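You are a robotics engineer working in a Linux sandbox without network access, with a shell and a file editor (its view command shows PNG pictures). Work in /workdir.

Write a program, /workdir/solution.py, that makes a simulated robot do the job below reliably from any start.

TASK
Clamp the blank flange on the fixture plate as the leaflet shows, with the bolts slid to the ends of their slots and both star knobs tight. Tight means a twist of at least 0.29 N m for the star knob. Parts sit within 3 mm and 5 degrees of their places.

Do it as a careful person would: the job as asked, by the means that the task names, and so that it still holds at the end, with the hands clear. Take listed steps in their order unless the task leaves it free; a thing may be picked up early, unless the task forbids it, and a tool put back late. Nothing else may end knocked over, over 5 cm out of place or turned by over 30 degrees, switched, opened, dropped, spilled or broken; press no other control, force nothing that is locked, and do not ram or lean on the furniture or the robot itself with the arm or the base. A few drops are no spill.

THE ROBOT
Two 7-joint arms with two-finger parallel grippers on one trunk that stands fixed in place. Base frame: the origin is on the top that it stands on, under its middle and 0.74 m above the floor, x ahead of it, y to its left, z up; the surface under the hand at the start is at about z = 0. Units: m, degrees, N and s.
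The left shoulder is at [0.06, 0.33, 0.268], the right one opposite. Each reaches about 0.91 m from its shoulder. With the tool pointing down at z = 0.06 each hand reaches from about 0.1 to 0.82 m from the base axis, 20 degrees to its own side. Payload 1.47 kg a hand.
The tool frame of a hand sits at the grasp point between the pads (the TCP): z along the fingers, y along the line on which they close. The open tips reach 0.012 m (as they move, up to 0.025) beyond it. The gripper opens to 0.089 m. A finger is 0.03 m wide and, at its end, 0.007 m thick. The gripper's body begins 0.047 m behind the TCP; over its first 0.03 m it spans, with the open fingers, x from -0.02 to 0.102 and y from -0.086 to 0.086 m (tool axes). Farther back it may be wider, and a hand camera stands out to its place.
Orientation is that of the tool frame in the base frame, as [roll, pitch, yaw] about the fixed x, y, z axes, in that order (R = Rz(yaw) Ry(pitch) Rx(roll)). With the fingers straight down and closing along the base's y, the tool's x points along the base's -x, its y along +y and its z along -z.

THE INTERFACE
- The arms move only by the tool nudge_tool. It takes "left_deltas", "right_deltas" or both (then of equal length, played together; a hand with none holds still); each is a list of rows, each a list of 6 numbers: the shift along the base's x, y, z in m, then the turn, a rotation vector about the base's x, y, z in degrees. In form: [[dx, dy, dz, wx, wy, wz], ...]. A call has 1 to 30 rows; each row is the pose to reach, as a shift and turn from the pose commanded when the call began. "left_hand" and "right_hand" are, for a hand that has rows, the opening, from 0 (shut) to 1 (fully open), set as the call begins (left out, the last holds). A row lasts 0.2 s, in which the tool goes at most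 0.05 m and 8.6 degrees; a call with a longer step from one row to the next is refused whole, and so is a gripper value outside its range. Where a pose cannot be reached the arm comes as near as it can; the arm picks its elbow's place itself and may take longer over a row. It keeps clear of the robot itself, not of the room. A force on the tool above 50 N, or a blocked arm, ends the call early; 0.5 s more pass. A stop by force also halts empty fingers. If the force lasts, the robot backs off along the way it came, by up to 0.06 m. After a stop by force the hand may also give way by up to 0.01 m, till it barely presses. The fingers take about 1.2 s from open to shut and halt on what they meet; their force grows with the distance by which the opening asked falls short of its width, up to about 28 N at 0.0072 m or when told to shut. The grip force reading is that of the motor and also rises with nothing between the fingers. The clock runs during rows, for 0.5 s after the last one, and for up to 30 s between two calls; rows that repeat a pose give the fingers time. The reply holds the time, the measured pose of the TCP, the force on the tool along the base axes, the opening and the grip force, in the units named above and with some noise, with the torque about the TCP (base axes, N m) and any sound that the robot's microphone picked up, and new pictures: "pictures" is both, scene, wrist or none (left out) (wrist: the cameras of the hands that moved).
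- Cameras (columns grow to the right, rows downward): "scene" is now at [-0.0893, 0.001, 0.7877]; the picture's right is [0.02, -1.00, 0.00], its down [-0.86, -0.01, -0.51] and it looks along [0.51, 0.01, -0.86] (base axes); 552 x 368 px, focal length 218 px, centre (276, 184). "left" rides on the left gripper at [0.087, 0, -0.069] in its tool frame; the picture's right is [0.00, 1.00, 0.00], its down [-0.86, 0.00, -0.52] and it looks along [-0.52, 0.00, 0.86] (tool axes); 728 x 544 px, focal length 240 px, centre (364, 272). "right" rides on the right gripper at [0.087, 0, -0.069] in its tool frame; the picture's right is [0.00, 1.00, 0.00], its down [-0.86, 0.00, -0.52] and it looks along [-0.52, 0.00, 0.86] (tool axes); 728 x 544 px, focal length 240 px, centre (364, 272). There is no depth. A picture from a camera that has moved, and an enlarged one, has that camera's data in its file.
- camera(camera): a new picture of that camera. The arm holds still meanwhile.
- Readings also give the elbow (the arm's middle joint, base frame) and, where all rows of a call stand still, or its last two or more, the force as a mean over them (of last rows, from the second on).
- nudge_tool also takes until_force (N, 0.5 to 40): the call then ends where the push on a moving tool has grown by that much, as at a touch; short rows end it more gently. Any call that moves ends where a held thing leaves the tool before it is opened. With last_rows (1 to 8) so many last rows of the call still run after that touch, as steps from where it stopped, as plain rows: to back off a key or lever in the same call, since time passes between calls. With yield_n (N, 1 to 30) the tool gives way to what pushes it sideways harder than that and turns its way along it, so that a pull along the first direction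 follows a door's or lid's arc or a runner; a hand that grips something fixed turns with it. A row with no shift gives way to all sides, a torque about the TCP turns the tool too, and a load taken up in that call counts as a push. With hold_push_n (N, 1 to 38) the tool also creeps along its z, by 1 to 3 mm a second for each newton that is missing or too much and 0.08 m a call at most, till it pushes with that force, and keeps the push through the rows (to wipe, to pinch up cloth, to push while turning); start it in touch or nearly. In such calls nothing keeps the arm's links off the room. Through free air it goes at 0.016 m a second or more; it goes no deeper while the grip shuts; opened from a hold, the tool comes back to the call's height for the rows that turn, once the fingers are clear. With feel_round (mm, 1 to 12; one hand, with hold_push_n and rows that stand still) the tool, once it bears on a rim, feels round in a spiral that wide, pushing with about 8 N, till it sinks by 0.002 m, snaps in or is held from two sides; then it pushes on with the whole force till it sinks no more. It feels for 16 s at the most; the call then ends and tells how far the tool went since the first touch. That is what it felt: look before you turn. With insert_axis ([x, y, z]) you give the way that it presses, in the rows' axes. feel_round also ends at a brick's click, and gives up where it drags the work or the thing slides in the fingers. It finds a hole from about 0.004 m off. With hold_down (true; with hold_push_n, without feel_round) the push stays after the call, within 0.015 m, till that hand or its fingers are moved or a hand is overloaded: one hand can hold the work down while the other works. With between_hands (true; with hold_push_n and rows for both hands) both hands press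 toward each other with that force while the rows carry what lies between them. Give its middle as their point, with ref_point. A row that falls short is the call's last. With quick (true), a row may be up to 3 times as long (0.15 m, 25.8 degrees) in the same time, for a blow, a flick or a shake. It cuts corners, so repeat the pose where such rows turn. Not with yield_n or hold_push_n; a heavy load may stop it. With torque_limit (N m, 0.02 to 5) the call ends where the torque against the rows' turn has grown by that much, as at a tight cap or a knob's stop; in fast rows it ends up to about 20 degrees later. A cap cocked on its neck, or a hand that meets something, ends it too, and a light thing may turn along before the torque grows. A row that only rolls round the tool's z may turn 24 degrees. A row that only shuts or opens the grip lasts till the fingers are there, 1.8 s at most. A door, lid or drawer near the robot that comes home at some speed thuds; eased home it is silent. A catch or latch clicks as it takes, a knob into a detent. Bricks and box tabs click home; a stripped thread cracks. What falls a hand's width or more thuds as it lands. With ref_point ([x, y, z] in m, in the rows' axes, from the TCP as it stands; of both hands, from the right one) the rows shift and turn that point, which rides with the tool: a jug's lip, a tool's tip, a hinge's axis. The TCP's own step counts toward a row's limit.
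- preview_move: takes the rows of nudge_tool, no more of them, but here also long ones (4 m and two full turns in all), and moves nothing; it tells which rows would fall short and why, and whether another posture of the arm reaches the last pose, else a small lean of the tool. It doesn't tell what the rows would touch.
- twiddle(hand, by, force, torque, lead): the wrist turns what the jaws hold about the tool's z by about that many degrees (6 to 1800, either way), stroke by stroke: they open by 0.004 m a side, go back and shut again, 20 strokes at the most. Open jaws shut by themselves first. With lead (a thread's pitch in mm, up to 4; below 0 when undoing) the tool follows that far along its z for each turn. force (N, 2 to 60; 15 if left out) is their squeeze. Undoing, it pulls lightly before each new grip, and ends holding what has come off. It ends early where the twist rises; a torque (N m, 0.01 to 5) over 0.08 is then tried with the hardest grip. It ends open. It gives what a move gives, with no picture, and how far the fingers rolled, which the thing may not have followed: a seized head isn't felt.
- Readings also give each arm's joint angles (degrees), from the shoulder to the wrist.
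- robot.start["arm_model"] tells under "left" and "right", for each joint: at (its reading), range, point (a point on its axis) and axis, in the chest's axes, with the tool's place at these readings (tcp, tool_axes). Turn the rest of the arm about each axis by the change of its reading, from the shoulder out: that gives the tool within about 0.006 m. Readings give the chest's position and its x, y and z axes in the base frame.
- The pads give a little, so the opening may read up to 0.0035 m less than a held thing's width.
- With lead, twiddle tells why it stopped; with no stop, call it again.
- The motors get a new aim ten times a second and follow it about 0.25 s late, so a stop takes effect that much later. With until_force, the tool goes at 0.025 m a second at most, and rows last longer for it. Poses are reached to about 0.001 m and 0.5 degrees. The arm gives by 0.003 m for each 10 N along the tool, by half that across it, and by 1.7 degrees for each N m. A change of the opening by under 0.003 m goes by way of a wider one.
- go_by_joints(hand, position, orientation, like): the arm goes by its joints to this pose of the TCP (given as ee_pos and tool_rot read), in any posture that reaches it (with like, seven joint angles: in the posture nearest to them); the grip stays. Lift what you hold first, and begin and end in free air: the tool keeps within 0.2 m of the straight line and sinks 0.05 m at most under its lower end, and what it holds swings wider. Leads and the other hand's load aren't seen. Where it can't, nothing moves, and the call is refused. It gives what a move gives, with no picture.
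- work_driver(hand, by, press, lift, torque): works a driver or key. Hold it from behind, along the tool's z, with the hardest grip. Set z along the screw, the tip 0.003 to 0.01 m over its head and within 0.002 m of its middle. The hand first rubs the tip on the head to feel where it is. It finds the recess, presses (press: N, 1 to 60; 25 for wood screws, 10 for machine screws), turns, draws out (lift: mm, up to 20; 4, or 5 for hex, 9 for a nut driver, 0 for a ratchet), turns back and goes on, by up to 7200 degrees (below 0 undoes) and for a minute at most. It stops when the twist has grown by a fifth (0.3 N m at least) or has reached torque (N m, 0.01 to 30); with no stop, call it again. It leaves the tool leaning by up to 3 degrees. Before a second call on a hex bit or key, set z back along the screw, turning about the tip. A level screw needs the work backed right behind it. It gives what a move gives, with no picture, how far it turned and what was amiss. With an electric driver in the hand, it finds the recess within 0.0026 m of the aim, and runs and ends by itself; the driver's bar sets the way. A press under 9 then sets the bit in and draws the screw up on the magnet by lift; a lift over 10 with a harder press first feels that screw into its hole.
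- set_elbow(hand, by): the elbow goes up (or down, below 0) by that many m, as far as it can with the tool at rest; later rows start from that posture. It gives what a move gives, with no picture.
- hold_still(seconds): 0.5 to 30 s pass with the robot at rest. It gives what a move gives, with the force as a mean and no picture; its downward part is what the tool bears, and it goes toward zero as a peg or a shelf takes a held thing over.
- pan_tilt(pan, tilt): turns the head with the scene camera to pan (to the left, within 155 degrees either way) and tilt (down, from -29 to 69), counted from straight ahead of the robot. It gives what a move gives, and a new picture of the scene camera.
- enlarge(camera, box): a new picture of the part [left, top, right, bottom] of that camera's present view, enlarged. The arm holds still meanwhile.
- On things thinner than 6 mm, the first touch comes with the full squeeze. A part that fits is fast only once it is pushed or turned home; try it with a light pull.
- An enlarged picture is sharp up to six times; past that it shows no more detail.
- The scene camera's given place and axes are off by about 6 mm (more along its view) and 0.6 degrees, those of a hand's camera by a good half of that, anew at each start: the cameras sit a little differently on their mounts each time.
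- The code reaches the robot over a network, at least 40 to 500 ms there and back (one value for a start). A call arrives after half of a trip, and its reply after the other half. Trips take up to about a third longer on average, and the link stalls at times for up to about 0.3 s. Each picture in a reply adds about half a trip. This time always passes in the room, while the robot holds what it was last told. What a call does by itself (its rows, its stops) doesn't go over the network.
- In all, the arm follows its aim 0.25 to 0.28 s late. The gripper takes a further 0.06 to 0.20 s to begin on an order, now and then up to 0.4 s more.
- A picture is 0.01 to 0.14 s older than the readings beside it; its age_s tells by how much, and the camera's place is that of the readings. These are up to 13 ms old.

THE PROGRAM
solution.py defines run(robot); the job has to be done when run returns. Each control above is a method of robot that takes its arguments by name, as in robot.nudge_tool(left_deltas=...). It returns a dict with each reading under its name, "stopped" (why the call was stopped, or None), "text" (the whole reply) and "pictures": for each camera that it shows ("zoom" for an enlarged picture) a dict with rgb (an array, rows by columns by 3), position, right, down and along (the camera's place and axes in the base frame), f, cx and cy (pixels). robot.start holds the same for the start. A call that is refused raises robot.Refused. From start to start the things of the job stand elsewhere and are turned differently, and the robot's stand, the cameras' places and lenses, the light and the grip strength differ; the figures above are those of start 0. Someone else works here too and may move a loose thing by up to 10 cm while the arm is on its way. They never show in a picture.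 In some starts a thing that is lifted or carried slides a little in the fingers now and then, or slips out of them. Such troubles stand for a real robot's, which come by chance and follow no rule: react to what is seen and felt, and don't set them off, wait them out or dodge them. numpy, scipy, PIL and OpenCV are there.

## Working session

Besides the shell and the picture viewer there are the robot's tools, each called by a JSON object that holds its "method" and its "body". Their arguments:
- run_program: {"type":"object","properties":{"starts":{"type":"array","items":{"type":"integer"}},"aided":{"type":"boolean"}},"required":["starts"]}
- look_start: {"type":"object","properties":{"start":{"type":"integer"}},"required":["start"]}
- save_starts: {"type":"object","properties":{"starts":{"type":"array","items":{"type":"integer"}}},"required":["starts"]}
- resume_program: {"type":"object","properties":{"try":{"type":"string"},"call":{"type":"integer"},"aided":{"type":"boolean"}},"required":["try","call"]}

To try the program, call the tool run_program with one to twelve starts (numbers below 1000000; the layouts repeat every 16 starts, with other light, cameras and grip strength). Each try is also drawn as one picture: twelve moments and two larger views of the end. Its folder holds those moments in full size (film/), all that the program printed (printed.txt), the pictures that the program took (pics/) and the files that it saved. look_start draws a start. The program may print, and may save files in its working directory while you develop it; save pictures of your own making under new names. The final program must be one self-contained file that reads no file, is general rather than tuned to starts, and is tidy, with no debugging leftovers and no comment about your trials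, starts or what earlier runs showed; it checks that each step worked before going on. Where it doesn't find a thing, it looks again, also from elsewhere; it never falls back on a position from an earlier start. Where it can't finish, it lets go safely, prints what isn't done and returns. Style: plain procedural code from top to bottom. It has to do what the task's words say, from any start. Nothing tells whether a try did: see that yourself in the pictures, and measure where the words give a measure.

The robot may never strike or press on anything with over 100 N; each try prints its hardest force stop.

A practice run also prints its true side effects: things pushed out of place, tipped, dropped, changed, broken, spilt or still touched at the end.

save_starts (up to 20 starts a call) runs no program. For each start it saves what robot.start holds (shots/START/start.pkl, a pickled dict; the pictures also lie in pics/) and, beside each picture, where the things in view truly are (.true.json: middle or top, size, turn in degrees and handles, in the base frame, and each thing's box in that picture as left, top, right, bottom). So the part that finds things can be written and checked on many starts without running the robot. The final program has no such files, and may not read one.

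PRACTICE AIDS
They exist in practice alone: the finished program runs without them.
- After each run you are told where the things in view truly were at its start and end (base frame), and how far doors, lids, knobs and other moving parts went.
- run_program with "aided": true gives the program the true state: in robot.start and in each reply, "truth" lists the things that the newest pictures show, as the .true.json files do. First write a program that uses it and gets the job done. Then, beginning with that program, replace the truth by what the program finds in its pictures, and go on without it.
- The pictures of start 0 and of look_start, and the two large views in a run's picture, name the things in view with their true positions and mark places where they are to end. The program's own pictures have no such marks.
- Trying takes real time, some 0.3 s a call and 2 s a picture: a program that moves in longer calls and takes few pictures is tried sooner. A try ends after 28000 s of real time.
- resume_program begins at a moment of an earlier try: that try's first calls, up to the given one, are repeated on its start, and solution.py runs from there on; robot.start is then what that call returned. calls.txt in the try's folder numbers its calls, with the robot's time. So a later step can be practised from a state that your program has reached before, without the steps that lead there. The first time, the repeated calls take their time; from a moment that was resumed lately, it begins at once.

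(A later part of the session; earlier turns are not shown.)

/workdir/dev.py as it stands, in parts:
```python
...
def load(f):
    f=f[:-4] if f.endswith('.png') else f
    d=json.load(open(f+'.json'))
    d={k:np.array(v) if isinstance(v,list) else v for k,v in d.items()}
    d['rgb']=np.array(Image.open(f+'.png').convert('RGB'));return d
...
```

```bash
cd /workdir; for s in 4000 4003; do echo == $s; grep -v "measure_hold\|best_rest\|nudge" runs/036_start$s/debug.txt | cut -c1-210 | sed -n '10,200p'; done
```

```text
== 4000
[68] push_to left [ 0.4 -0.1 -0.2] F [-0.5  1.  -0.1] 
[74] measure_on_plate bolt score 0.52 [0.3396 0.1571 0.012 ] err [-0.4  0.1  0. ] yaw -0.3 tilt 0.0/0
[74] check_seat [-0.5  0.3 -0. ]
[82] confirm True 1.09 moved [-0.7  0.2  0. ] err [-0.5  0.6 -0.6] yaw -0.2 tilt 0.0/0
[86] take width 0.0237 z 0.0341 F [ 0.   0.5 -0.9]
[93] push_to left [-0.4  0.5 -4.9] F [ 0.8 -0.9  0.2] stop
[103] detect post(0.205,0.775,0) 0.43
[108] look_closer False post [0.205  0.7748 0.0194] err [-96.  185.8   7.4] yaw 0.1 tilt 0.0/90
[108] detect post(0.309,0.774,0) 0.56
[113] look_closer False post [0.309  0.7741 0.0194] err [  8.  185.1   7.4] yaw 0.1 tilt 0.0/90
[113] detect post(0.308,0.594,0) 0.38
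[118] look_closer True post [0.3008 0.59   0.0116] err [-0.2  1.  -0.4] yaw 0.1 tilt 90.0/90
[118] find_again last [0.2865 0.603  0.0116]
[122] confirm True 1.18 moved [ 0.3 -0.1  0. ] err [-0.   0.8 -0.4] yaw 0.5 tilt 90.0/90
[126] take width 0.0402 z 0.0302 F [-0.1  0.5  0. ]
[134] push_to left [-0.2  0.2 -5.2] F [-0.3  0.1 -0.2] stop
[136] LAID post 0.001 [ 0.2421 -0.0484  0.0116]
[136] ===== post 1 t 244.0
[144] detect nothing
[144] detect post(0.242,-0.029,90) 0.53
[149] look_closer False post [ 0.2416 -0.0485  0.0116] err [-0.4  0.5 -0.4] yaw -0.4 tilt 90.0/90
[149] detect nothing
[149] find_again last [ 0.2421 -0.029   0.0116]
[176] detect nothing
[176] detect post(0.242,-0.029,90) 0.98
[181] look_closer True post [ 0.2417 -0.0482  0.0116] err [-0.3  0.8 -0.4] yaw 0.2 tilt 90.0/90
[181] plan_step right cost 22.1 relay True width 0.039 open 0.053 to 90 at [ 0.2418 -0.0288  0.0116] pitch 90 yaw 27
[185] confirm True 1.43 moved [ 4.2  0.4 -0. ] err [ 4.4  1.2 -0.4] yaw -0.3 tilt 90.0/90
[185] take raises Trouble the post has shifted
[185] try_step raises Trouble the post has shifted
[185] plan_step right cost 26.6 relay True width 0.039 open 0.045 to 90 at [ 0.2459 -0.0284  0.0116] pitch 90 yaw 27
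[189] confirm True 1.36 moved [-0.2 -0.1  0. ] err [ 4.   1.1 -0.4] yaw 0.1 tilt 90.0/90
[193] take width 0.0401 z 0.0302 F [ 0.  -0.1  0.2]
[200] push_to left [-0.5 -0.4 -9.9] F [ 0.  -0.7  0.8] stop
[210] detect post(0.504,-0.308,0) 0.42
[215] look_closer False post [ 0.5041 -0.3083  0.0194] err [ 128.1 -136.3    7.4] yaw 0.3 tilt 0.0/90
[215] detect post(0.383,-0.172,0) 0.41
[220] look_closer True post [ 0.3772 -0.1706  0.0116] err [ 1.2  1.4 -0.4] yaw 0.3 tilt 90.0/90
[220] find_again last [ 0.3709 -0.153   0.0116]
[220] plan_step right cost 11.0 relay None width 0.024 open 0.038 to 0 at [ 0.3669 -0.1542  0.0116] pitch 30 yaw -90
[224] confirm True 1.19 moved [0.2 0.1 0. ] err [-0.5  0.5 -0.4] yaw -0.5 tilt 90.0/90
[224] take raises Trouble the post has shifted
[224] try_step raises Trouble the post has shifted
[224] plan_step right cost 11.0 relay None width 0.024 open 0.038 to 0 at [ 0.3671 -0.154   0.0116] pitch 30 yaw -90
[228] confirm True 1.16 moved [0.3 0.1 0. ] err [-0.3  0.5 -0.4] yaw -0.5 tilt 90.0/90
[232] take width 0.0236 z 0.0321 F [-0.4  1.7  0.3]
[241] push_to left [ 0.7 -0.3 -4. ] F [0.  0.  0.3] stop
[241] lower True off [0.1 0.5 0.9]
[244] measure_on_plate post score 0.00 [0.3403 0.1982 0.022 ] err [ 0.3  0.2 -0.6] yaw -0.2 tilt 0.0/0
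[253] measure_on_plate post score 0.88 [0.3402 0.1984 0.022 ] err [ 0.2  0.4 -0.6] yaw -0.2 tilt 0.0/0
[253] check_seat [ 0.   0.7 -0. ]
[259] confirm True 1.04 moved [-1.  -0.1  0. ] err [-0.7  0.1 -0.6] yaw 0.2 tilt 0.0/0
[263] take width 0.024 z 0.0355 F [-0.5 -0.8  0.3]
[270] push_to left [-0.1 -0.1 -3.5] F [-0.9  0.3  0. ] stop
[280] detect post(0.205,0.775,0) 0.42
[285] look_closer False post [0.2046 0.775  0.0194] err [-98.4 184.    7.4] yaw 0.1 tilt 0.0/90
[285] detect post(0.308,0.596,0) 0.38
[290] look_closer True post [0.3022 0.5915 0.0116] err [-0.8  0.5 -0.4] yaw -0.5 tilt 90.0/90
[290] find_again last [0.2865 0.603  0.0116]
[294] confirm True 1.19 moved [-0.3 -0.3  0. ] err [-1.3  0.1 -0.4] yaw -0.1 tilt 90.0/90
[298] take width 0.04 z 0.0302 F [-0.3 -0.6  1.5]
[305] push_to left [-0.6 -0.9 -4.9] F [ 0.1  0.2 -0.2] stop
[307] LAID post 0.002 [0.4288 0.1913 0.0116]
[307] ===== post -1 t 509.4
[315] detect post(0.434,0.189,0) 0.37
[320] look_closer True post [0.4291 0.1923 0.0116] err [ 0.1  0.3 -0.4] yaw 0.5 tilt 90.0/90
[320] find_again last [0.4288 0.2107 0.0116]
[320] plan_step left cost 21.9 relay True width 0.039 open 0.053 to 90 at [0.4292 0.2116 0.0116] pitch 90 yaw 47
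[324] confirm True 1.05 moved [-0.2  0.5  0. ] err [-0.2  0.7 -0.4] yaw 0.4 tilt 90.0/90
[328] take width 0.0402 z 0.0296 F [-0.2  0.5  0.5]
[335] push_to left [ 0.2  0.3 -5.5] F [-0.3  0.3  0.7] stop
[345] detect post(0.205,0.775,0) 0.45
[350] look_closer False post [0.2051 0.7747 0.0194] err [-95.9 185.7   7.4] yaw 0.0 tilt 0.0/90
[350] detect post(0.308,0.593,0) 0.38
[355] look_closer True post [0.3005 0.5893 0.0116] err [-0.5  0.3 -0.4] yaw -0.3 tilt 90.0/90
[355] find_again last [0.2865 0.603  0.0116]
[355] plan_step left cost 10.6 relay None width 0.024 open 0.038 to 0 at [0.2862 0.6025 0.0116] pitch 30 yaw 180
[359] confirm True 1.25 moved [ 0.2 -0.4  0. ] err [-0.4 -0.1 -0.4] yaw 0.2 tilt 90.0/90
[363] take width 0.0236 z 0.0328 F [-0.5 -0.3 -0.2]
[373] push_to left [ -0.5   0.  -14.5] F [ 1.2  0.3 -1. ] stop
[374] lower True off [-0.5  0.3  1.4]
[377] measure_on_plate post score 0.76 [ 0.3399 -0.0578  0.022 ] err [-0.1  0.2 -0.6] yaw -0.4 tilt 0.0/0
[377] check_seat [0.2 0.5 0. ]
[383] confirm True 1.00 moved [0.4 0.5 0. ] err [-0.2  0.8  0. ] yaw -0.0 tilt 0.0/0
[387] take width 0.029 z 0.0414 F [ 0.5 -0.5  1. ]
[394] push_to left [ 0.2  0.  -4. ] F [ 0.1 -0.2  0.3] stop
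[404] detect nothing
[404] detect plug(0.283,0.605,90) 0.78
[409] look_closer True plug [0.2999 0.5896 0.0147] err [-0.1  0.6 -0.3] yaw 0.3 tilt 90.0/90
[409] find_again last [0.2839 0.6054 0.0147]
[413] confirm True 1.07 moved [-0.2  0.1 -0. ] err [-0.3  0.7 -0.3] yaw 0.2 tilt 90.0/90
[417] take width 0.0459 z 0.0298 F [-0.4 -0.7  0.5]
[424] push_to left [ 0.   0.3 -4.8] F [ 1.1  0.4 -1.8] stop
[426] LAID plug 0.002 [0.2383 0.1138 0.0147]
[426] ===== plug 1 t 694.8
[434] detect nothing
[434] detect plug(0.239,0.136,90) 0.52
[439] look_closer True plug [0.239  0.1136 0.0147] err [-0.   0.6 -0.3] yaw 0.1 tilt 90.0/90
[439] find_again last [0.2383 0.1368 0.0147]
[439] plan_step left cost 22.1 relay True width 0.046 open 0.060 to 90 at [0.239  0.1366 0.0147] pitch 90 yaw 47
[443] confirm False 0.58 moved [0. 0. 0.] err [-0.   0.6 -0.3] yaw 0.1 tilt 90.0/90
[443] take raises Trouble the plug is not where it was
[443] try_step raises Trouble the plug is not where it was
[451] detect nothing
[451] detect plug(0.239,0.136,90) 0.50
[456] look_closer True plug [0.2389 0.1135 0.0147] err [-0.1  0.5 -0.3] yaw -0.1 tilt 90.0/90
[456] find_again last [0.239  0.1366 0.0147]
[456] plan_step left cost 22.4 relay True width 0.046 open 0.060 to 90 at [0.2389 0.1365 0.0147] pitch 90 yaw 47
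[460] confirm True 0.96 moved [-0.3 -0.4  0. ] err [-0.2  0.2 -0.3] yaw 0.2 tilt 90.0/90
[464] take width 0.0463 z 0.03 F [-0.8  0.1  0.2]
[471] push_to left [-0.2 -0.2 -5.5] F [-0.4  0.  -1.5] stop
[481] detect nothing
[481] detect plug(0.318,0.574,90) 0.77
[486] look_closer True plug [0.3011 0.5897 0.0147] err [ 0.1 -0.3 -0.3] yaw 0.3 tilt 90.0/90
[486] find_again last [0.3176 0.5742 0.0147]
[486] plan_step left cost 8.3 relay None width 0.029 open 0.043 to 0 at [0.3178 0.5738 0.0147] pitch 30 yaw 180
[490] confirm True 0.83 moved [ 0.1  0.6 -0. ] err [ 0.2  0.2 -0.3] yaw -0.1 tilt 90.0/90
[494] take width 0.0291 z 0.0334 F [-0.9  0.7  0.2]
[503] push_to left [  0.4  -0.  -16.2] F [-0.1 -0.8 -1.8] stop
[504] lower True off [ 1.8  0.4 -0.4]
[507] measure_on_plate plug score 0.79 [0.3408 0.0703 0.02  ] err [0.8 0.3 0. ] yaw 0.2 tilt 0.0/0
[507] check_seat [0.9 0.5 0. ]
== 4003
[70] push_to left [0.1 0.8 0.1] F [-0.7  0.9  0.1] 
[76] measure_on_plate bolt score 0.55 [0.3397 0.0565 0.012 ] err [-0.3 -0.5  0. ] yaw -0.5 tilt 0.0/0
[76] check_seat [-0.3 -0.4 -0. ]
[84] confirm True 1.06 moved [-0.3 -0.4  0. ] err [-0.5 -0.2 -0.6] yaw -0.3 tilt 0.0/0
[88] take width 0.0239 z 0.0346 F [ 1.5  0.  -0.5]
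[95] push_to left [-0.5 -0.  -5.4] F [-0.3  0.1  0.5] stop
[105] detect post(0.546,0.456,0) 0.40
[110] look_closer True post [0.5404 0.4499 0.0116] err [ 0.4 -0.1 -0.4] yaw 0.3 tilt 90.0/90
[110] find_again last [0.5444 0.4313 0.0116]
[114] confirm True 1.12 moved [0.7 0.7 0. ] err [ 0.   0.4 -0.4] yaw 0.4 tilt 90.0/90
[118] take width 0.0397 z 0.0297 F [1.3 1.  0. ]
[125] push_to left [-0.2  0.2 -4.8] F [ 1.2  0.  -0.6] stop
[127] LAID post 0.001 [0.2424 0.0081 0.0116]
[127] ===== post 1 t 218.1
[135] detect nothing
[135] detect nothing
[135] find_again last [ 0.2424 -0.0113  0.0116]
[162] detect nothing
[162] detect post(0.242,-0.012,90) 0.79
[167] look_closer False post [0.2423 0.0078 0.0116] err [ 0.3 -0.2 -0.4] yaw -0.3 tilt 90.0/90
[167] detect nothing
[181] measure_on_plate post score 0.04 [0.3399 0.0979 0.022 ] err [97.9 89.9 29.4] yaw 0.0 tilt 0.0/90
[188] measure_on_plate post score 0.04 [0.3399 0.0979 0.022 ] err [97.9 89.9 29.4] yaw 0.0 tilt 0.0/90
[188] search_plate missing 1
[211] detect nothing
[211] detect post(0.242,-0.012,90) 0.78
[216] look_closer False post [0.2422 0.0078 0.0116] err [ 0.2 -0.2 -0.4] yaw -0.2 tilt 90.0/90
[216] detect nothing
[230] measure_on_plate post score 0.04 [0.3399 0.0979 0.022 ] err [97.9 89.9 29.4] yaw 0.0 tilt 0.0/90
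[237] measure_on_plate post score 0.04 [0.3399 0.0979 0.022 ] err [97.9 89.9 29.4] yaw 0.0 tilt 0.0/90
[237] search_plate missing 1
[237] try_step raises Stuck a post is not to be found
[237] fit_part raises Stuck a post is not to be found
[246] confirm True 0.92 moved [0.4 0.2 0. ] err [-0.1 -0.2 -0.6] yaw -0.1 tilt 0.0/0
[250] take width 0.0235 z 0.035 F [-0.8 -0.2  0.3]
[258] push_to left [ 0.2  0.2 -3.6] F [-0.8 -0.1  0.5] stop
[268] detect nothing
[268] detect post(0.467,0.473,90) 0.67
[273] look_closer True post [0.4601 0.4908 0.0116] err [ 0.1 -0.2 -0.4] yaw -0.2 tilt 90.0/90
[273] find_again last [0.4668 0.472  0.0116]
[277] confirm True 1.07 moved [ 0.2 -0.1  0. ] err [ 0.4 -0.2 -0.4] yaw 0.4 tilt 90.0/90
[281] take width 0.0401 z 0.0297 F [-0.5 -0.4 -0.2]
[353]    stop go_by_joints {'hand': 'left'} stopped (left hand): the force on the tool passed its limit at 50 N (the readings are from after the stop); the commanded pose is now the measured one []
[368]    stop go_by_joints {'hand': 'left'} stopped (left hand): the force on the tool passed its limit at 50 N (the readings are from after the stop); the commanded pose is now the measured one []
[380] could not lay post the post does not go into its place
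[380] ===== post -1 t 620.8
[387] let_down raises Trouble the post is not where it was
[387] put_away raises Trouble the post is not where it was
[387] try_step raises Trouble the post is not where it was
[395] detect nothing
[395] detect post(0.192,0.694,90) 0.79
[400] look_closer False post [0.202  0.7102 0.0116] err [-265.   217.2   -0.4] yaw 0.3 tilt 90.0/90
[400] detect post(0.475,0.474,90) 0.69
[405] look_closer True post [0.4676 0.492  0.0116] err [ 0.6 -1.  -0.4] yaw 0.1 tilt 90.0/90
[405] find_again last [0.4673 0.472  0.0269]
[405] plan_step left cost 10.6 relay None width 0.024 open 0.038 to 0 at [0.4753 0.4742 0.0116] pitch 30 yaw -180
[409] confirm True 1.19 moved [0.1 0.5 0. ] err [ 0.7 -0.5 -0.4] yaw -0.3 tilt 90.0/90
[413] take width 0.0236 z 0.0334 F [ 0.4  0.  -0.6]
[423] push_to left [  0.7  -0.2 -13.4] F [-0.7  1.1 -0.9] stop
[424] lower True off [-0.1  0.5  0.7]
[427] measure_on_plate post score 0.71 [ 0.3396 -0.1572  0.022 ] err [-0.4  0.8 -0.6] yaw 0.1 tilt 0.0/0
[427] check_seat [-0.5  0.8  0. ]
[433] confirm True 0.97 moved [ 0.2  0.6 -0. ] err [-0.3  0.3  0. ] yaw 0.3 tilt 0.0/0
[437] take width 0.0297 z 0.0412 F [0.5 0.  0.3]
[444] push_to left [-0.9 -1.2 -3.7] F [ 0.6 -0.7  0.5] stop
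[454] detect nothing
[454] detect plug(0.467,0.469,90) 0.77
[459] look_closer True plug [0.46   0.4916 0.0147] err [ 1.   0.6 -0.3] yaw -0.0 tilt 90.0/90
[459] find_again last [0.4682 0.4687 0.0148]
[463] confirm True 0.96 moved [-0.1 -0.1 -0. ] err [ 1.2  0.6 -0.3] yaw 0.5 tilt 90.0/90
[467] take width 0.0475 z 0.0298 F [-0.7 -0.7  0.4]
[474] push_to left [ -0.6   0.5 -16.2] F [-0.5  0.  -1.9] stop
[476] LAID plug 0.001 [ 0.2393 -0.0341  0.0147]
[476] ===== plug 1 t 771.0
[484] detect nothing
[484] detect plug(0.239,-0.059,90) 0.59
[489] look_closer True plug [ 0.239  -0.0361  0.0147] err [ 0.  -0.1 -0.3] yaw -0.4 tilt 90.0/90
[489] find_again last [ 0.2393 -0.0571  0.0147]
[489] plan_step left cost 22.1 relay True width 0.046 open 0.060 to 90 at [ 0.2391 -0.0591  0.0147] pitch 90 yaw 22
[493] confirm False 0.61 moved [0. 0. 0.] err [ 0.  -0.1 -0.3] yaw -0.4 tilt 90.0/90
[493] take raises Trouble the plug is not where it was
[493] try_step raises Trouble the plug is not where it was
[501] detect nothing
[501] detect plug(0.239,-0.059,90) 0.59
[506] look_closer True plug [ 0.2391 -0.0361  0.0147] err [ 0.1 -0.1 -0.3] yaw -0.2 tilt 90.0/90
[506] find_again last [ 0.2391 -0.0591  0.0147]
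[506] plan_step left cost 22.3 relay True width 0.046 open 0.060 to 90 at [ 0.2389 -0.0591  0.0147] pitch 90 yaw 22
[510] confirm True 0.88 moved [0.3 0.4 0. ] err [ 0.3  0.3 -0.3] yaw -0.2 tilt 90.0/90
[513] take raises Trouble the fingers meet something at the plug
[513] try_step raises Trouble the fingers meet something at the plug
[513] plan_step right cost 22.6 relay True width 0.046 open 0.060 to 90 at [ 0.2393 -0.0587  0.0147] pitch 90 yaw -42
[522] confirm True 0.69 moved [-0.5  0.  -0. ] err [ 0.   0.3 -0.3] yaw -0.0 tilt 90.0/90
[526] take width 0.0459 z 0.0292 F [0.5 0.2 0.4]
[533] push_to left [-0.6  0.1 -5.1] F [-0.9  0.1 -2. ] stop
[543] detect nothing
[543] detect plug(0.286,-0.568,90) 0.77
[548] look_closer True plug [ 0.3012 -0.5505  0.0147] err [ 0.2  0.5 -0.3] yaw -0.3 tilt 90.0/90
[548] find_again last [ 0.2849 -0.5671  0.0147]
[548] plan_step right cost 8.4 relay None width 0.029 open 0.043 to 0 at [ 0.2857 -0.5675  0.0147] pitch 30 yaw -180
[552] confirm True 0.91 moved [ 0.2 -0.3 -0. ] err [ 0.5  0.1 -0.3] yaw 0.1 tilt 90.0/90
[556] take width 0.029 z 0.0341 F [ 0.4 -0.5  0.5]
[565] push_to left [ -0.2  -0.1 -16.3] F [ 1.6  0.7 -1.3] stop
[566] lower True off [ 1.3 -0.1 -0. ]
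[569] measure_on_plate plug score 0.76 [ 0.3401 -0.0304  0.02  ] err [ 0.1 -0.4 -0. ] yaw -0.3 tilt 0.0/0
[569] check_seat [ 0.  -0.3 -0. ]
```

```bash
cd /workdir && python3 - <<'EOF'
import pickle, numpy as np
np.set_printoptions(precision=3, suppress=True, linewidth=220)
L=pickle.load(open('runs/036_start4003/log.pkl','rb'))
for i in range(274,390):
    n,kw,r=L[i]
    if 'refused' in r: print(i,n,r); continue
    extra = np.round(kw.get('position'),3) if 'position' in kw else (np.round(kw['left_deltas'][-1],3) if 'left_deltas' in kw else '')
    print(i,n,extra, np.round(kw.get('like',0)), r.get('left_ee_pos'), np.round(r.get('left_joint angles',0)), r.get('left_contact_force'), (r.get('stopped') or '')[:50])
EOF
grep -n "measure_hold" runs/036_start4003/debug.txt | awk -F'[][]' '$2>280 && $2<390'
```

```text
274 nudge_tool [0. 0. 0. 0. 0. 0.] 0 [0.4598, 0.491, 0.1397] [-24.  -0.   2. 133.   0.  47.  60.] [-0.1, -0.4, 0.7] 
275 go_by_joints [0.451 0.487 0.09 ] [-22.   4.   0. 138.   0.  38.   0.] [0.4508, 0.4872, 0.0898] [-24.   4.   2. 138.  -0.  39.  -0.] [0.4, -0.7, -0.2] 
276 preview_move [ 0.    -0.    -0.06   0.166 -0.151  0.193] 0 None 0 None 
277 enlarge  0 None 0 None 
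278 nudge_tool [ 0.    -0.    -0.025  0.166 -0.151  0.016] 0 [0.4512, 0.4869, 0.0649] [-24.   7.   2. 139.  -1.  34.   1.] [-0.3, 0.6, -1.0] 
279 nudge_tool [-0.     0.    -0.029 -0.299  0.201 -0.184] 0 [0.4513, 0.4869, 0.0365] [-24.  12.   2. 139.  -0.  29.   0.] [0.0, 0.1, 0.1] 
280 nudge_tool [-0.     0.    -0.006  0.24   0.202 -0.084] 0 [0.4512, 0.4872, 0.0297] [-24.  13.   2. 139.  -1.  29.   0.] [0.1, 1.7, -0.1] 
281 nudge_tool [0. 0. 0. 0. 0. 0.] 0 [0.4511, 0.4874, 0.0297] [-24.  13.   2. 139.  -1.  28.   1.] [-0.5, -0.4, -0.2] 
282 nudge_tool [ 0.    -0.     0.025  0.    -0.    -0.   ] 0 [0.4512, 0.4867, 0.0547] [-23.   9.   2. 139.  -1.  33.   1.] [-0.1, 0.6, -0.7] 
283 enlarge  0 None 0 None 
284 go_by_joints [0.451 0.487 0.155] [-22.  -3.   0. 134.  -0.  50.   1.] [0.4511, 0.4867, 0.155] [-23.  -4.   1. 134.  -0.  50.   0.] [0.3, -0.6, -0.8] 
285 go_by_joints [0.233 0.008 0.155] [ 62. -14.   0. 145.   0.  50.  62.] [0.2315, 0.008, 0.1551] [ 60. -14.   2. 145.   0.  50.  62.] [0.6, -0.2, -0.4] 
286 go_by_joints [0.233 0.008 0.042] [ 62.   2.   0. 151.   0.  27.  62.] [0.2335, 0.005, 0.0506] [ 59.   1.   3. 150.  -0.  28.  62.] [-4.4, 1.3, 15.6] 
287 go_by_joints [0.233 0.008 0.042] [ 62.   2.   0. 151.   0.  27.  62.] [0.2335, 0.005, 0.0505] [ 59.   1.   3. 150.  -0.  28.  62.] [-3.4, 0.9, 16.4] 
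288 go_by_joints [0.233 0.005 0.125] [ 62. -11.   0. 147.  -0.  43.  62.] [0.2326, 0.0061, 0.1244] [ 58. -11.   4. 148.   1.  43.  62.] [0.2, 0.0, -0.9] 
289 go_by_joints [0.233 0.008 0.042] [ 62.   2.   0. 151.   0.  27.  62.] [0.2334, 0.0057, 0.0492] [ 57.   1.   4. 151.  -0.  28.  63.] [-3.1, 3.6, 16.7] 
290 go_by_joints [0.233 0.008 0.125] [ 62. -11.   0. 147.   0.  44.  62.] [0.2325, 0.0083, 0.125] [ 57. -11.   5. 147.   2.  44.  61.] [0.9, 0.3, -0.3] 
291 go_by_joints [0.233 0.008 0.042] [ 62.   2.   0. 151.   0.  27.  62.] [0.2334, 0.0059, 0.0485] [ 56.   1.   6. 150.  -0.  28.  62.] [-1.4, 2.0, 11.8] 
292 go_by_joints [0.233 0.008 0.042] [ 62.   2.   0. 151.   0.  27.  62.] [0.2334, 0.0059, 0.0485] [ 56.   1.   6. 150.  -0.  28.  62.] [-2.1, 1.2, 12.5] 
293 go_by_joints [0.233 0.006 0.125] [ 62. -11.   0. 147.  -0.  43.  62.] [0.2332, 0.0062, 0.1249] [ 60. -11.   2. 147.   0.  43.  62.] [0.4, 0.3, -0.9] 
294 go_by_joints [0.233 0.008 0.042] [ 62.   2.   0. 151.   0.  27.  62.] [0.2334, 0.0066, 0.0475] [ 59.   2.   3. 150.  -1.  28.  63.] [-0.9, 3.2, 10.6] 
295 go_by_joints [0.233 0.008 0.042] [ 62.   2.   0. 151.   0.  27.  62.] [0.2334, 0.0064, 0.0475] [ 59.   2.   3. 150.  -1.  28.  63.] [-0.8, 0.6, 9.9] 
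296 go_by_joints [0.233 0.007 0.125] [ 62. -11.   0. 147.  -0.  43.  63.] [0.2328, 0.0064, 0.1243] [ 58. -11.   4. 147.   1.  43.  62.] [0.4, 0.4, -0.3] 
297 go_by_joints [0.233 0.008 0.042] [ 62.   2.   0. 151.   0.  27.  62.] [0.2336, 0.0066, 0.0469] [ 57.   2.   4. 151.  -0.  27.  63.] [0.0, 1.9, 9.7] 
298 go_by_joints [0.233 0.008 0.042] [ 62.   2.   0. 151.   0.  27.  62.] [0.2336, 0.0065, 0.0469] [ 57.   2.   4. 151.  -0.  27.  63.] [-0.2, 1.2, 9.1] 
299 go_by_joints [0.233 0.007 0.125] [ 62. -11.   0. 147.  -0.  43.  62.] [0.2338, 0.007, 0.1248] [ 57. -11.   5. 147.   1.  43.  61.] [0.7, -0.4, -0.5] 
300 go_by_joints [0.233 0.008 0.042] [ 62.   2.   0. 151.   0.  27.  62.] [0.2337, 0.0064, 0.0464] [ 56.   2.   6. 150.  -1.  28.  63.] [-0.5, 1.4, 8.1] 
301 go_by_joints [0.233 0.008 0.125] [ 62. -11.   0. 147.   0.  44.  62.] [0.2328, 0.0086, 0.1249] [ 60. -11.   2. 147.   1.  44.  62.] [0.1, 0.9, -0.8] 
302 go_by_joints [0.233 0.008 0.042] [ 62.   2.   0. 151.   0.  27.  62.] [0.2335, 0.0068, 0.0461] [ 59.   2.   3. 151.  -0.  27.  62.] [0.0, 0.9, 7.3] 
303 go_by_joints [0.233 0.007 0.125] [ 62. -11.   0. 147.  -0.  43.  62.] [0.2334, 0.0069, 0.1251] [ 58. -11.   4. 147.   1.  43.  62.] [0.8, -1.0, 0.5] 
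304 go_by_joints [0.233 0.008 0.125] [ 62. -11.   0. 147.   0.  44.  62.] [0.2325, 0.0079, 0.1256] [ 58. -11.   4. 147.   1.  44.  61.] [-0.6, 0.5, -0.8] 
305 go_by_joints [0.233 0.008 0.042] [ 62.   2.   0. 151.   0.  27.  62.] [0.2339, 0.0072, 0.0454] [ 57.   2.   4. 150.  -0.  28.  62.] [-0.1, 0.4, 6.4] 
306 enlarge  0 None 0 None 
307 go_by_joints [0.233 0.008 0.034] [ 62.   4.   0. 151.   0.  25.  62.] [0.2342, 0.0059, 0.0424] [ 57.   2.   4. 150.  -1.  26.  63.] [-3.0, 4.0, 17.7] 
308 go_by_joints [0.233 0.008 0.034] [ 62.   4.   0. 151.   0.  25.  62.] [0.2342, 0.0057, 0.0424] [ 57.   2.   4. 150.  -1.  26.  63.] [-3.7, 3.3, 17.0] 
309 go_by_joints [0.234 0.006 0.12 ] [ 62. -10.   0. 147.  -0.  42.  62.] [0.2332, 0.0061, 0.1192] [ 57. -10.   5. 148.   1.  42.  61.] [0.5, -0.7, -0.1] 
310 go_by_joints [0.233 0.008 0.034] [ 62.   4.   0. 151.   0.  25.  62.] [0.2339, 0.0058, 0.0409] [ 56.   3.   6. 151.  -1.  26.  63.] [-1.2, 0.7, 13.5] 
311 go_by_joints [0.233 0.008 0.119] [ 62. -10.   0. 148.   0.  43.  62.] [0.2325, 0.0084, 0.1184] [ 60. -10.   2. 148.   0.  42.  62.] [0.1, 0.0, -2.0] 
312 go_by_joints [0.233 0.008 0.034] [ 62.   4.   0. 151.   0.  25.  62.] [0.2338, 0.0063, 0.0402] [ 59.   3.   3. 151.  -1.  26.  63.] [-2.3, 2.0, 13.0] 
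313 go_by_joints [0.233 0.008 0.034] [ 62.   4.   0. 151.   0.  25.  62.] [0.2338, 0.0061, 0.0402] [ 59.   3.   3. 151.  -1.  26.  63.] [-1.5, 1.1, 12.5] 
314 go_by_joints [0.233 0.006 0.12 ] [ 62. -10.   0. 148.  -0.  42.  62.] [0.233, 0.0069, 0.1199] [ 58. -10.   4. 148.   1.  42.  62.] [0.4, 0.3, -0.5] 
315 go_by_joints [0.233 0.008 0.034] [ 62.   4.   0. 151.   0.  25.  62.] [0.234, 0.0054, 0.0397] [ 57.   3.   5. 151.  -1.  26.  63.] [-0.3, -0.3, 8.8] 
316 go_by_joints [0.233 0.008 0.034] [ 62.   4.   0. 151.   0.  25.  62.] [0.2341, 0.0053, 0.0397] [ 57.   3.   5. 150.  -1.  26.  62.] [-1.1, 1.1, 10.3] 
317 go_by_joints [0.234 0.006 0.12 ] [ 62. -10.   0. 147.  -0.  42.  62.] [0.2336, 0.0058, 0.1196] [ 56. -10.   6. 147.   1.  42.  61.] [-0.6, 0.6, 0.1] 
318 go_by_joints [0.233 0.008 0.034] [ 62.   4.   0. 151.   0.  25.  62.] [0.2341, 0.0059, 0.0393] [ 55.   3.   6. 151.  -1.  26.  63.] [-0.8, 0.6, 9.9] 
319 go_by_joints [0.233 0.008 0.119] [ 62. -10.   0. 148.   0.  43.  62.] [0.233, 0.0085, 0.1192] [ 59. -10.   3. 148.   1.  43.  62.] [0.2, 0.3, -0.8] 
320 go_by_joints [0.233 0.008 0.034] [ 62.   4.   0. 151.   0.  25.  62.] [0.2336, 0.006, 0.039] [ 58.   3.   4. 151.  -1.  26.  63.] [-1.6, 0.3, 11.2] 
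321 go_by_joints [0.233 0.008 0.034] [ 62.   4.   0. 151.   0.  25.  62.] [0.2336, 0.006, 0.039] [ 58.   3.   4. 151.  -1.  26.  63.] [-0.1, 1.0, 10.4] 
322 go_by_joints [0.233 0.006 0.12 ] [ 62. -10.   0. 147.  -0.  42.  62.] [0.2327, 0.0066, 0.1191] [ 58. -10.   4. 148.   1.  42.  62.] [-0.3, 0.2, -0.6] 
323 go_by_joints [0.233 0.008 0.034] [ 62.   4.   0. 151.   0.  25.  62.] [0.2334, 0.0064, 0.0386] [ 57.   3.   5. 150.  -1.  26.  62.] [-1.1, 1.6, 9.8] 
324 go_by_joints [0.233 0.008 0.034] [ 62.   4.   0. 151.   0.  25.  62.] [0.2334, 0.0064, 0.0386] [ 57.   3.   5. 151.  -0.  26.  62.] [-0.6, 1.0, 10.1] 
325 go_by_joints [0.233 0.007 0.119] [ 62. -10.   0. 147.   0.  42.  62.] [0.2335, 0.0064, 0.1194] [ 56. -10.   6. 147.   2.  43.  61.] [-0.8, 0.5, -0.3] 
326 go_by_joints [0.233 0.008 0.034] [ 62.   4.   0. 151.   0.  25.  62.] [0.2336, 0.0069, 0.0385] [ 55.   3.   6. 150.  -1.  26.  63.] [-0.9, 0.9, 9.7] 
327 go_by_joints [0.233 0.008 0.119] [ 62. -10.   0. 148.   0.  43.  62.] [0.2327, 0.0083, 0.1187] [ 60. -10.   2. 148.   1.  42.  61.] [0.0, -0.4, -0.6] 
328 go_by_joints [0.233 0.008 0.034] [ 62.   4.   0. 151.   0.  25.  62.] [0.2335, 0.007, 0.0385] [ 59.   3.   3. 151.  -0.  26.  62.] [-1.4, 3.0, 9.7] 
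329 go_by_joints [0.233 0.007 0.119] [ 62. -10.   0. 147.   0.  42.  62.] [0.2329, 0.0071, 0.1192] [ 58. -10.   4. 147.   1.  42.  62.] [-0.4, -1.1, -1.0] 
330 go_by_joints [0.233 0.008 0.119] [ 62. -10.   0. 148.   0.  43.  62.] [0.233, 0.008, 0.1188] [ 58. -10.   4. 148.   1.  42.  61.] [0.2, -0.3, -0.5] 
331 go_by_joints [0.233 0.008 0.034] [ 62.   4.   0. 151.   0.  25.  62.] [0.2338, 0.0064, 0.0389] [ 57.   3.   5. 150.  -1.  26.  63.] [-0.4, 0.1, 8.9] 
332 go_by_joints [0.233 0.008 0.034] [ 62.   4.   0. 151.   0.  25.  62.] [0.2338, 0.0064, 0.0389] [ 57.   3.   5. 151.  -1.  26.  63.] [-0.4, 0.8, 8.8] 
333 go_by_joints [0.233 0.006 0.119] [ 62. -10.   0. 147.  -1.  42.  63.] [0.233, 0.0064, 0.119] [ 56. -10.   6. 147.   1.  42.  62.] [0.6, -0.7, -0.6] 
334 go_by_joints [0.233 0.008 0.034] [ 62.   4.   0. 151.   0.  25.  62.] [0.2337, 0.0064, 0.0381] [ 55.   3.   6. 150.  -1.  26.  63.] [-1.2, 1.4, 9.0] 
335 go_by_joints [0.233 0.008 0.034] [ 62.   4.   0. 151.   0.  25.  62.] [0.2337, 0.0065, 0.0381] [ 55.   3.   6. 150.  -1.  26.  63.] [-0.1, 1.3, 7.9] 
336 go_by_joints [0.234 0.006 0.119] [ 62. -10.   0. 147.  -0.  43.  62.] [0.234, 0.0057, 0.1197] [ 60. -10.   2. 147.   0.  43.  62.] [0.6, -1.2, -1.1] 
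337 go_by_joints [0.233 0.008 0.034] [ 62.   4.   0. 151.   0.  25.  62.] [0.2339, 0.0074, 0.0379] [ 59.   3.   3. 150.  -1.  26.  63.] [-2.2, 1.1, 9.3] 
338 go_by_joints [0.233 0.008 0.034] [ 62.   4.   0. 151.   0.  25.  62.] [0.2339, 0.0074, 0.0379] [ 59.   3.   3. 150.  -1.  26.  63.] [-2.4, 1.6, 9.7] 
339 go_by_joints [0.234 0.007 0.119] [ 62. -10.   0. 147.  -1.  43.  63.] [0.2337, 0.0077, 0.1195] [ 58. -10.   4. 147.   0.  43.  62.] [0.8, -0.5, -0.6] 
340 go_by_joints [0.233 0.008 0.034] [ 62.   4.   0. 151.   0.  25.  62.] [0.234, 0.0061, 0.039] [ 57.   3.   4. 150.  -1.  26.  63.] [-0.7, 0.8, 10.2] 
341 go_by_joints [0.233 0.008 0.119] [ 62. -10.   0. 148.   0.  43.  62.] [0.2326, 0.0083, 0.119] [ 57. -10.   5. 148.   1.  43.  61.] [0.6, -0.4, -0.1] 
342 go_by_joints [0.233 0.008 0.034] [ 62.   4.   0. 151.   0.  25.  62.] [0.2343, 0.0062, 0.0391] [ 56.   3.   6. 150.  -1.  26.  63.] [1.5, 0.0, 8.9] 
343 go_by_joints [0.233 0.008 0.034] [ 62.   4.   0. 151.   0.  25.  62.] [0.2341, 0.0063, 0.039] [ 56.   3.   6. 150.  -1.  26.  63.] [1.0, -0.3, 8.8] 
344 go_by_joints [0.234 0.006 0.119] [ 62. -10.   0. 147.  -0.  42.  62.] [0.2334, 0.0066, 0.1189] [ 60. -10.   2. 147.   0.  42.  62.] [-0.9, -0.7, -0.5] 
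345 go_by_joints [0.233 0.008 0.034] [ 62.   4.   0. 151.   0.  25.  62.] [0.2334, 0.0074, 0.0378] [ 59.   3.   3. 150.  -1.  26.  63.] [-1.6, 2.2, 7.9] 
346 enlarge  0 None 0 None 
347 go_by_joints [0.233 0.009 0.026] [ 62.   5.   0. 151.   0.  24.  62.] [0.2335, 0.007, 0.0375] [ 59.   3.   3. 150.  -2.  26.  64.] [-5.3, 9.0, 26.7] 
348 go_by_joints [0.233 0.009 0.026] [ 62.   5.   0. 151.   0.  24.  62.] [0.2336, 0.0068, 0.0376] [ 59.   3.   3. 150.  -2.  26.  64.] [-5.3, 6.6, 27.7] 
349 go_by_joints [0.233 0.007 0.119] [ 62. -10.   0. 147.  -1.  42.  63.] [0.2333, 0.0067, 0.1188] [ 58. -10.   4. 147.   0.  42.  62.] [0.3, 0.8, -0.5] 
350 go_by_joints [0.233 0.009 0.026] [ 62.   5.   0. 151.   0.  24.  62.] [0.234, 0.0049, 0.037] [ 57.   4.   5. 150.  -2.  26.  64.] [-5.6, 3.9, 23.2] 
351 go_by_joints [0.233 0.009 0.026] [ 62.   5.   0. 151.   0.  24.  62.] [0.234, 0.0049, 0.037] [ 57.   4.   5. 150.  -2.  26.  64.] [-4.5, 3.1, 23.4] 
352 go_by_joints [0.233 0.005 0.119] [ 62. -10.   0. 147.  -1.  42.  63.] [0.2338, 0.0055, 0.1193] [ 56. -10.   6. 147.   1.  42.  62.] [-0.4, 0.2, 0.6] 
353 go_by_joints [0.233 0.009 0.026] [ 62.   5.   0. 151.   0.  24.  62.] [0.2342, 0.0067, 0.038] [ 55.   4.   6. 150.  -2.  27.  64.] [-1.2, 0.5, 1.3] stopped (left hand): the force on the tool passed 
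354 go_by_joints [0.233 0.009 0.026] [ 62.   5.   0. 151.   0.  24.  62.] [0.2341, 0.0062, 0.0371] [ 56.   4.   6. 150.  -3.  26.  64.] [-4.6, 5.2, 25.3] 
355 go_by_joints [0.233 0.009 0.026] [ 62.   5.   0. 151.   0.  24.  62.] [0.2342, 0.0062, 0.037] [ 55.   4.   6. 150.  -3.  26.  64.] [-4.9, 4.7, 24.0] 
356 go_by_joints [0.234 0.006 0.12 ] [ 62. -10.   0. 147.  -1.  43.  63.] [0.2335, 0.0059, 0.1196] [ 60. -10.   2. 147.  -0.  43.  62.] [0.0, 0.8, -0.4] 
357 go_by_joints [0.233 0.009 0.026] [ 62.   5.   0. 151.   0.  24.  62.] [0.2342, 0.0042, 0.0382] [ 59.   4.   3. 150.  -2.  26.  64.] [-5.7, 3.6, 27.4] 
358 go_by_joints [0.233 0.009 0.026] [ 62.   5.   0. 151.   0.  24.  62.] [0.2342, 0.0041, 0.0383] [ 59.   4.   3. 150.  -2.  26.  64.] [-4.9, 3.0, 27.0] 
359 go_by_joints [0.234 0.004 0.119] [ 62.  -9.   0. 147.  -1.  42.  63.] [0.234, 0.0047, 0.1193] [ 58. -10.   4. 147.   0.  42.  62.] [-0.6, 0.9, -1.8] 
360 go_by_joints [0.233 0.009 0.026] [ 62.   5.   0. 151.   0.  24.  62.] [0.234, 0.006, 0.0367] [ 57.   4.   4. 150.  -2.  26.  64.] [-3.7, 4.3, 23.2] 
361 go_by_joints [0.233 0.009 0.026] [ 62.   5.   0. 151.   0.  24.  62.] [0.2339, 0.0059, 0.0367] [ 57.   4.   4. 150.  -2.  26.  64.] [-3.4, 4.9, 23.5] 
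362 go_by_joints [0.233 0.006 0.12 ] [ 62. -10.   0. 147.  -1.  42.  63.] [0.2335, 0.0056, 0.1188] [ 56. -10.   6. 147.   0.  42.  62.] [0.0, -0.5, -1.3] 
363 go_by_joints [0.233 0.009 0.026] [ 62.   5.   0. 151.   0.  24.  62.] [0.2344, 0.0048, 0.038] [ 56.   4.   6. 150.  -3.  26.  64.] [-4.9, 4.4, 28.1] 
364 go_by_joints [0.233 0.009 0.026] [ 62.   5.   0. 151.   0.  24.  62.] [0.2344, 0.0048, 0.038] [ 56.   4.   6. 150.  -3.  26.  64.] [-3.5, 4.8, 26.4] 
365 go_by_joints [0.234 0.005 0.12 ] [ 62. -10.   0. 147.  -1.  42.  63.] [0.2342, 0.0053, 0.1196] [ 60. -10.   2. 147.  -1.  42.  63.] [-0.2, 0.1, -1.3] 
366 go_by_joints [0.233 0.009 0.026] [ 62.   5.   0. 151.   0.  24.  62.] [0.2345, 0.005, 0.0377] [ 60.   4.   2. 150.  -2.  26.  64.] [-1.9, 5.0, 26.6] 
367 go_by_joints [0.233 0.009 0.119] [ 62. -10.   0. 148.   0.  43.  62.] [0.2326, 0.0085, 0.1189] [ 59. -10.   3. 148.   1.  43.  62.] [0.4, 1.1, -1.3] 
368 go_by_joints [0.233 0.009 0.026] [ 62.   5.   0. 151.   0.  24.  62.] [0.2341, 0.0069, 0.038] [ 58.   4.   4. 150.  -1.  27.  62.] [0.3, 0.1, 2.9] stopped (left hand): the force on the tool passed 
369 go_by_joints [0.233 0.009 0.026] [ 62.   5.   0. 151.   0.  24.  62.] [0.2345, 0.0058, 0.037] [ 58.   4.   4. 150.  -2.  26.  64.] [-1.6, 4.4, 22.9] 
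370 go_by_joints [0.233 0.009 0.026] [ 62.   5.   0. 151.   0.  24.  62.] [0.2345, 0.0057, 0.0369] [ 58.   4.   4. 150.  -2.  26.  64.] [-2.7, 4.4, 23.7] 
371 go_by_joints [0.234 0.006 0.12 ] [ 62. -10.   0. 147.  -1.  43.  63.] [0.2336, 0.0057, 0.1196] [ 57. -10.   5. 147.   0.  43.  62.] [-1.1, 0.3, -0.7] 
372 go_by_joints [0.233 0.009 0.026] [ 62.   5.   0. 151.   0.  24.  62.] [0.2344, 0.0061, 0.0336] [ 56.   4.   6. 150.  -2.  25.  64.] [-1.0, 3.3, 16.6] 
373 go_by_joints [0.233 0.009 0.026] [ 62.   5.   0. 151.   0.  24.  62.] [0.2344, 0.0061, 0.0337] [ 56.   4.   6. 151.  -2.  25.  64.] [-0.1, 3.8, 15.0] 
374 go_by_joints [0.234 0.006 0.12 ] [ 62. -10.   0. 147.  -1.  42.  63.] [0.2338, 0.0066, 0.1192] [ 60. -10.   2. 148.  -1.  42.  63.] [-0.1, 0.2, -0.3] 
375 go_by_joints [0.233 0.009 0.026] [ 62.   5.   0. 151.   0.  24.  62.] [0.2343, 0.0068, 0.0327] [ 60.   4.   2. 151.  -1.  25.  63.] [-1.1, 3.1, 14.1] 
376 go_by_joints [0.233 0.009 0.119] [ 62. -10.   0. 148.   0.  43.  62.] [0.233, 0.0092, 0.1194] [ 59. -10.   3. 148.   1.  42.  61.] [0.2, 0.0, -0.6] 
377 go_by_joints [0.233 0.009 0.026] [ 62.   5.   0. 151.   0.  24.  62.] [0.2341, 0.0062, 0.0318] [ 58.   4.   4. 151.  -2.  24.  63.] [-0.5, 2.0, 12.7] 
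378 go_by_joints [0.233 0.009 0.026] [ 62.   5.   0. 151.   0.  24.  62.] [0.2341, 0.0062, 0.0317] [ 58.   4.   4. 151.  -2.  24.  63.] [-0.5, 1.5, 11.7] 
379 go_by_joints [0.234 0.007 0.12 ] [ 62. -10.   0. 148.  -0.  42.  62.] [0.2336, 0.0065, 0.119] [ 57. -10.   5. 148.   1.  42.  61.] [0.2, -0.1, -0.7] 
380 go_by_joints [0.233 0.009 0.026] [ 62.   5.   0. 151.   0.  24.  62.] [0.2342, 0.0062, 0.0313] [ 56.   5.   6. 151.  -2.  24.  63.] [1.2, 1.4, 10.5] 
381 go_by_joints [0.234 0.006 0.149] [ 62. -14.   0. 145.  -0.  48.  62.] [0.2334, 0.0068, 0.1493] [ 60. -14.   2. 145.   0.  48.  62.] [0.0, 0.0, -1.3] 
382 go_by_joints [0.451 0.488 0.149] [-22.  -3.   0. 134.   0.  49.  -0.] [0.4511, 0.4881, 0.1498] [-16.  -3.  -6. 134.  -0.  49.   0.] [0.6, 0.8, -1.2] 
383 go_by_joints [0.451 0.488 0.026] [-22.  13.   0. 139.   0.  28.  -0.] [0.4516, 0.4875, 0.026] [-22.  14.   0. 139.  -0.  28.   0.] [-0.7, -0.4, 0.0] 
384 enlarge  0 None 0 None 
385 nudge_tool [ 0.     0.    -0.022  0.     0.     0.   ] 0 [0.4518, 0.4873, 0.0243] [-22.  14.   0. 139.  -0.  28.   0.] [-0.6, -1.1, 0.9] stopped in row 5 (left hand): the force on the too
386 nudge_tool [0. 0. 0. 0. 0. 0.] 0 [0.4508, 0.4874, 0.0244] [-22.  14.   0. 139.  -0.  27.   0.] [-0.2, 0.5, -0.3] 
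387 nudge_tool [ 0.    0.    0.05 -0.    0.    0.  ] 0 [0.4505, 0.4871, 0.0745] [-22.   6.   0. 138.  -0.  36.   0.] [0.6, 0.1, 0.0] 
388 go_by_joints [0.451 0.487 0.138] [-22.  -2.   0. 135.   0.  47.   0.] [0.4504, 0.4869, 0.1384] [-22.  -2.  -0. 135.   0.  47.   0.] [0.2, -0.1, 0.0] 
389 nudge_tool [0. 0. 0. 0. 0. 0.] 0 [0.4503, 0.4868, 0.138] [-22.  -2.   0. 135.   0.  47.   0.] [0.5, 0.4, -0.3] 
67:[283] measure_hold change [-0.1  0.1  0.5] [0.  0.  0.2] err [ 0.3 -0.7 -0.9] yaw -0.3 tilt 89.7/90
68:[306] measure_hold change [-0.   0.2 -8.1] [ 0.   0.  -0.1] err [ 0.7 -0.1 -0.1] yaw -0.3 tilt 90.1/90
69:[346] measure_hold change [-0.   0.2 -8.1] [ 0.  -0.  -0.1] err [1.1 0.  0.4] yaw 0.4 tilt 89.8/90
74:[384] measure_hold change [-1.1  0.1 -5. ] [0. 0. 0.] err [-0.1 -0.8 -1.5] yaw -0.0 tilt 90.0/87
```

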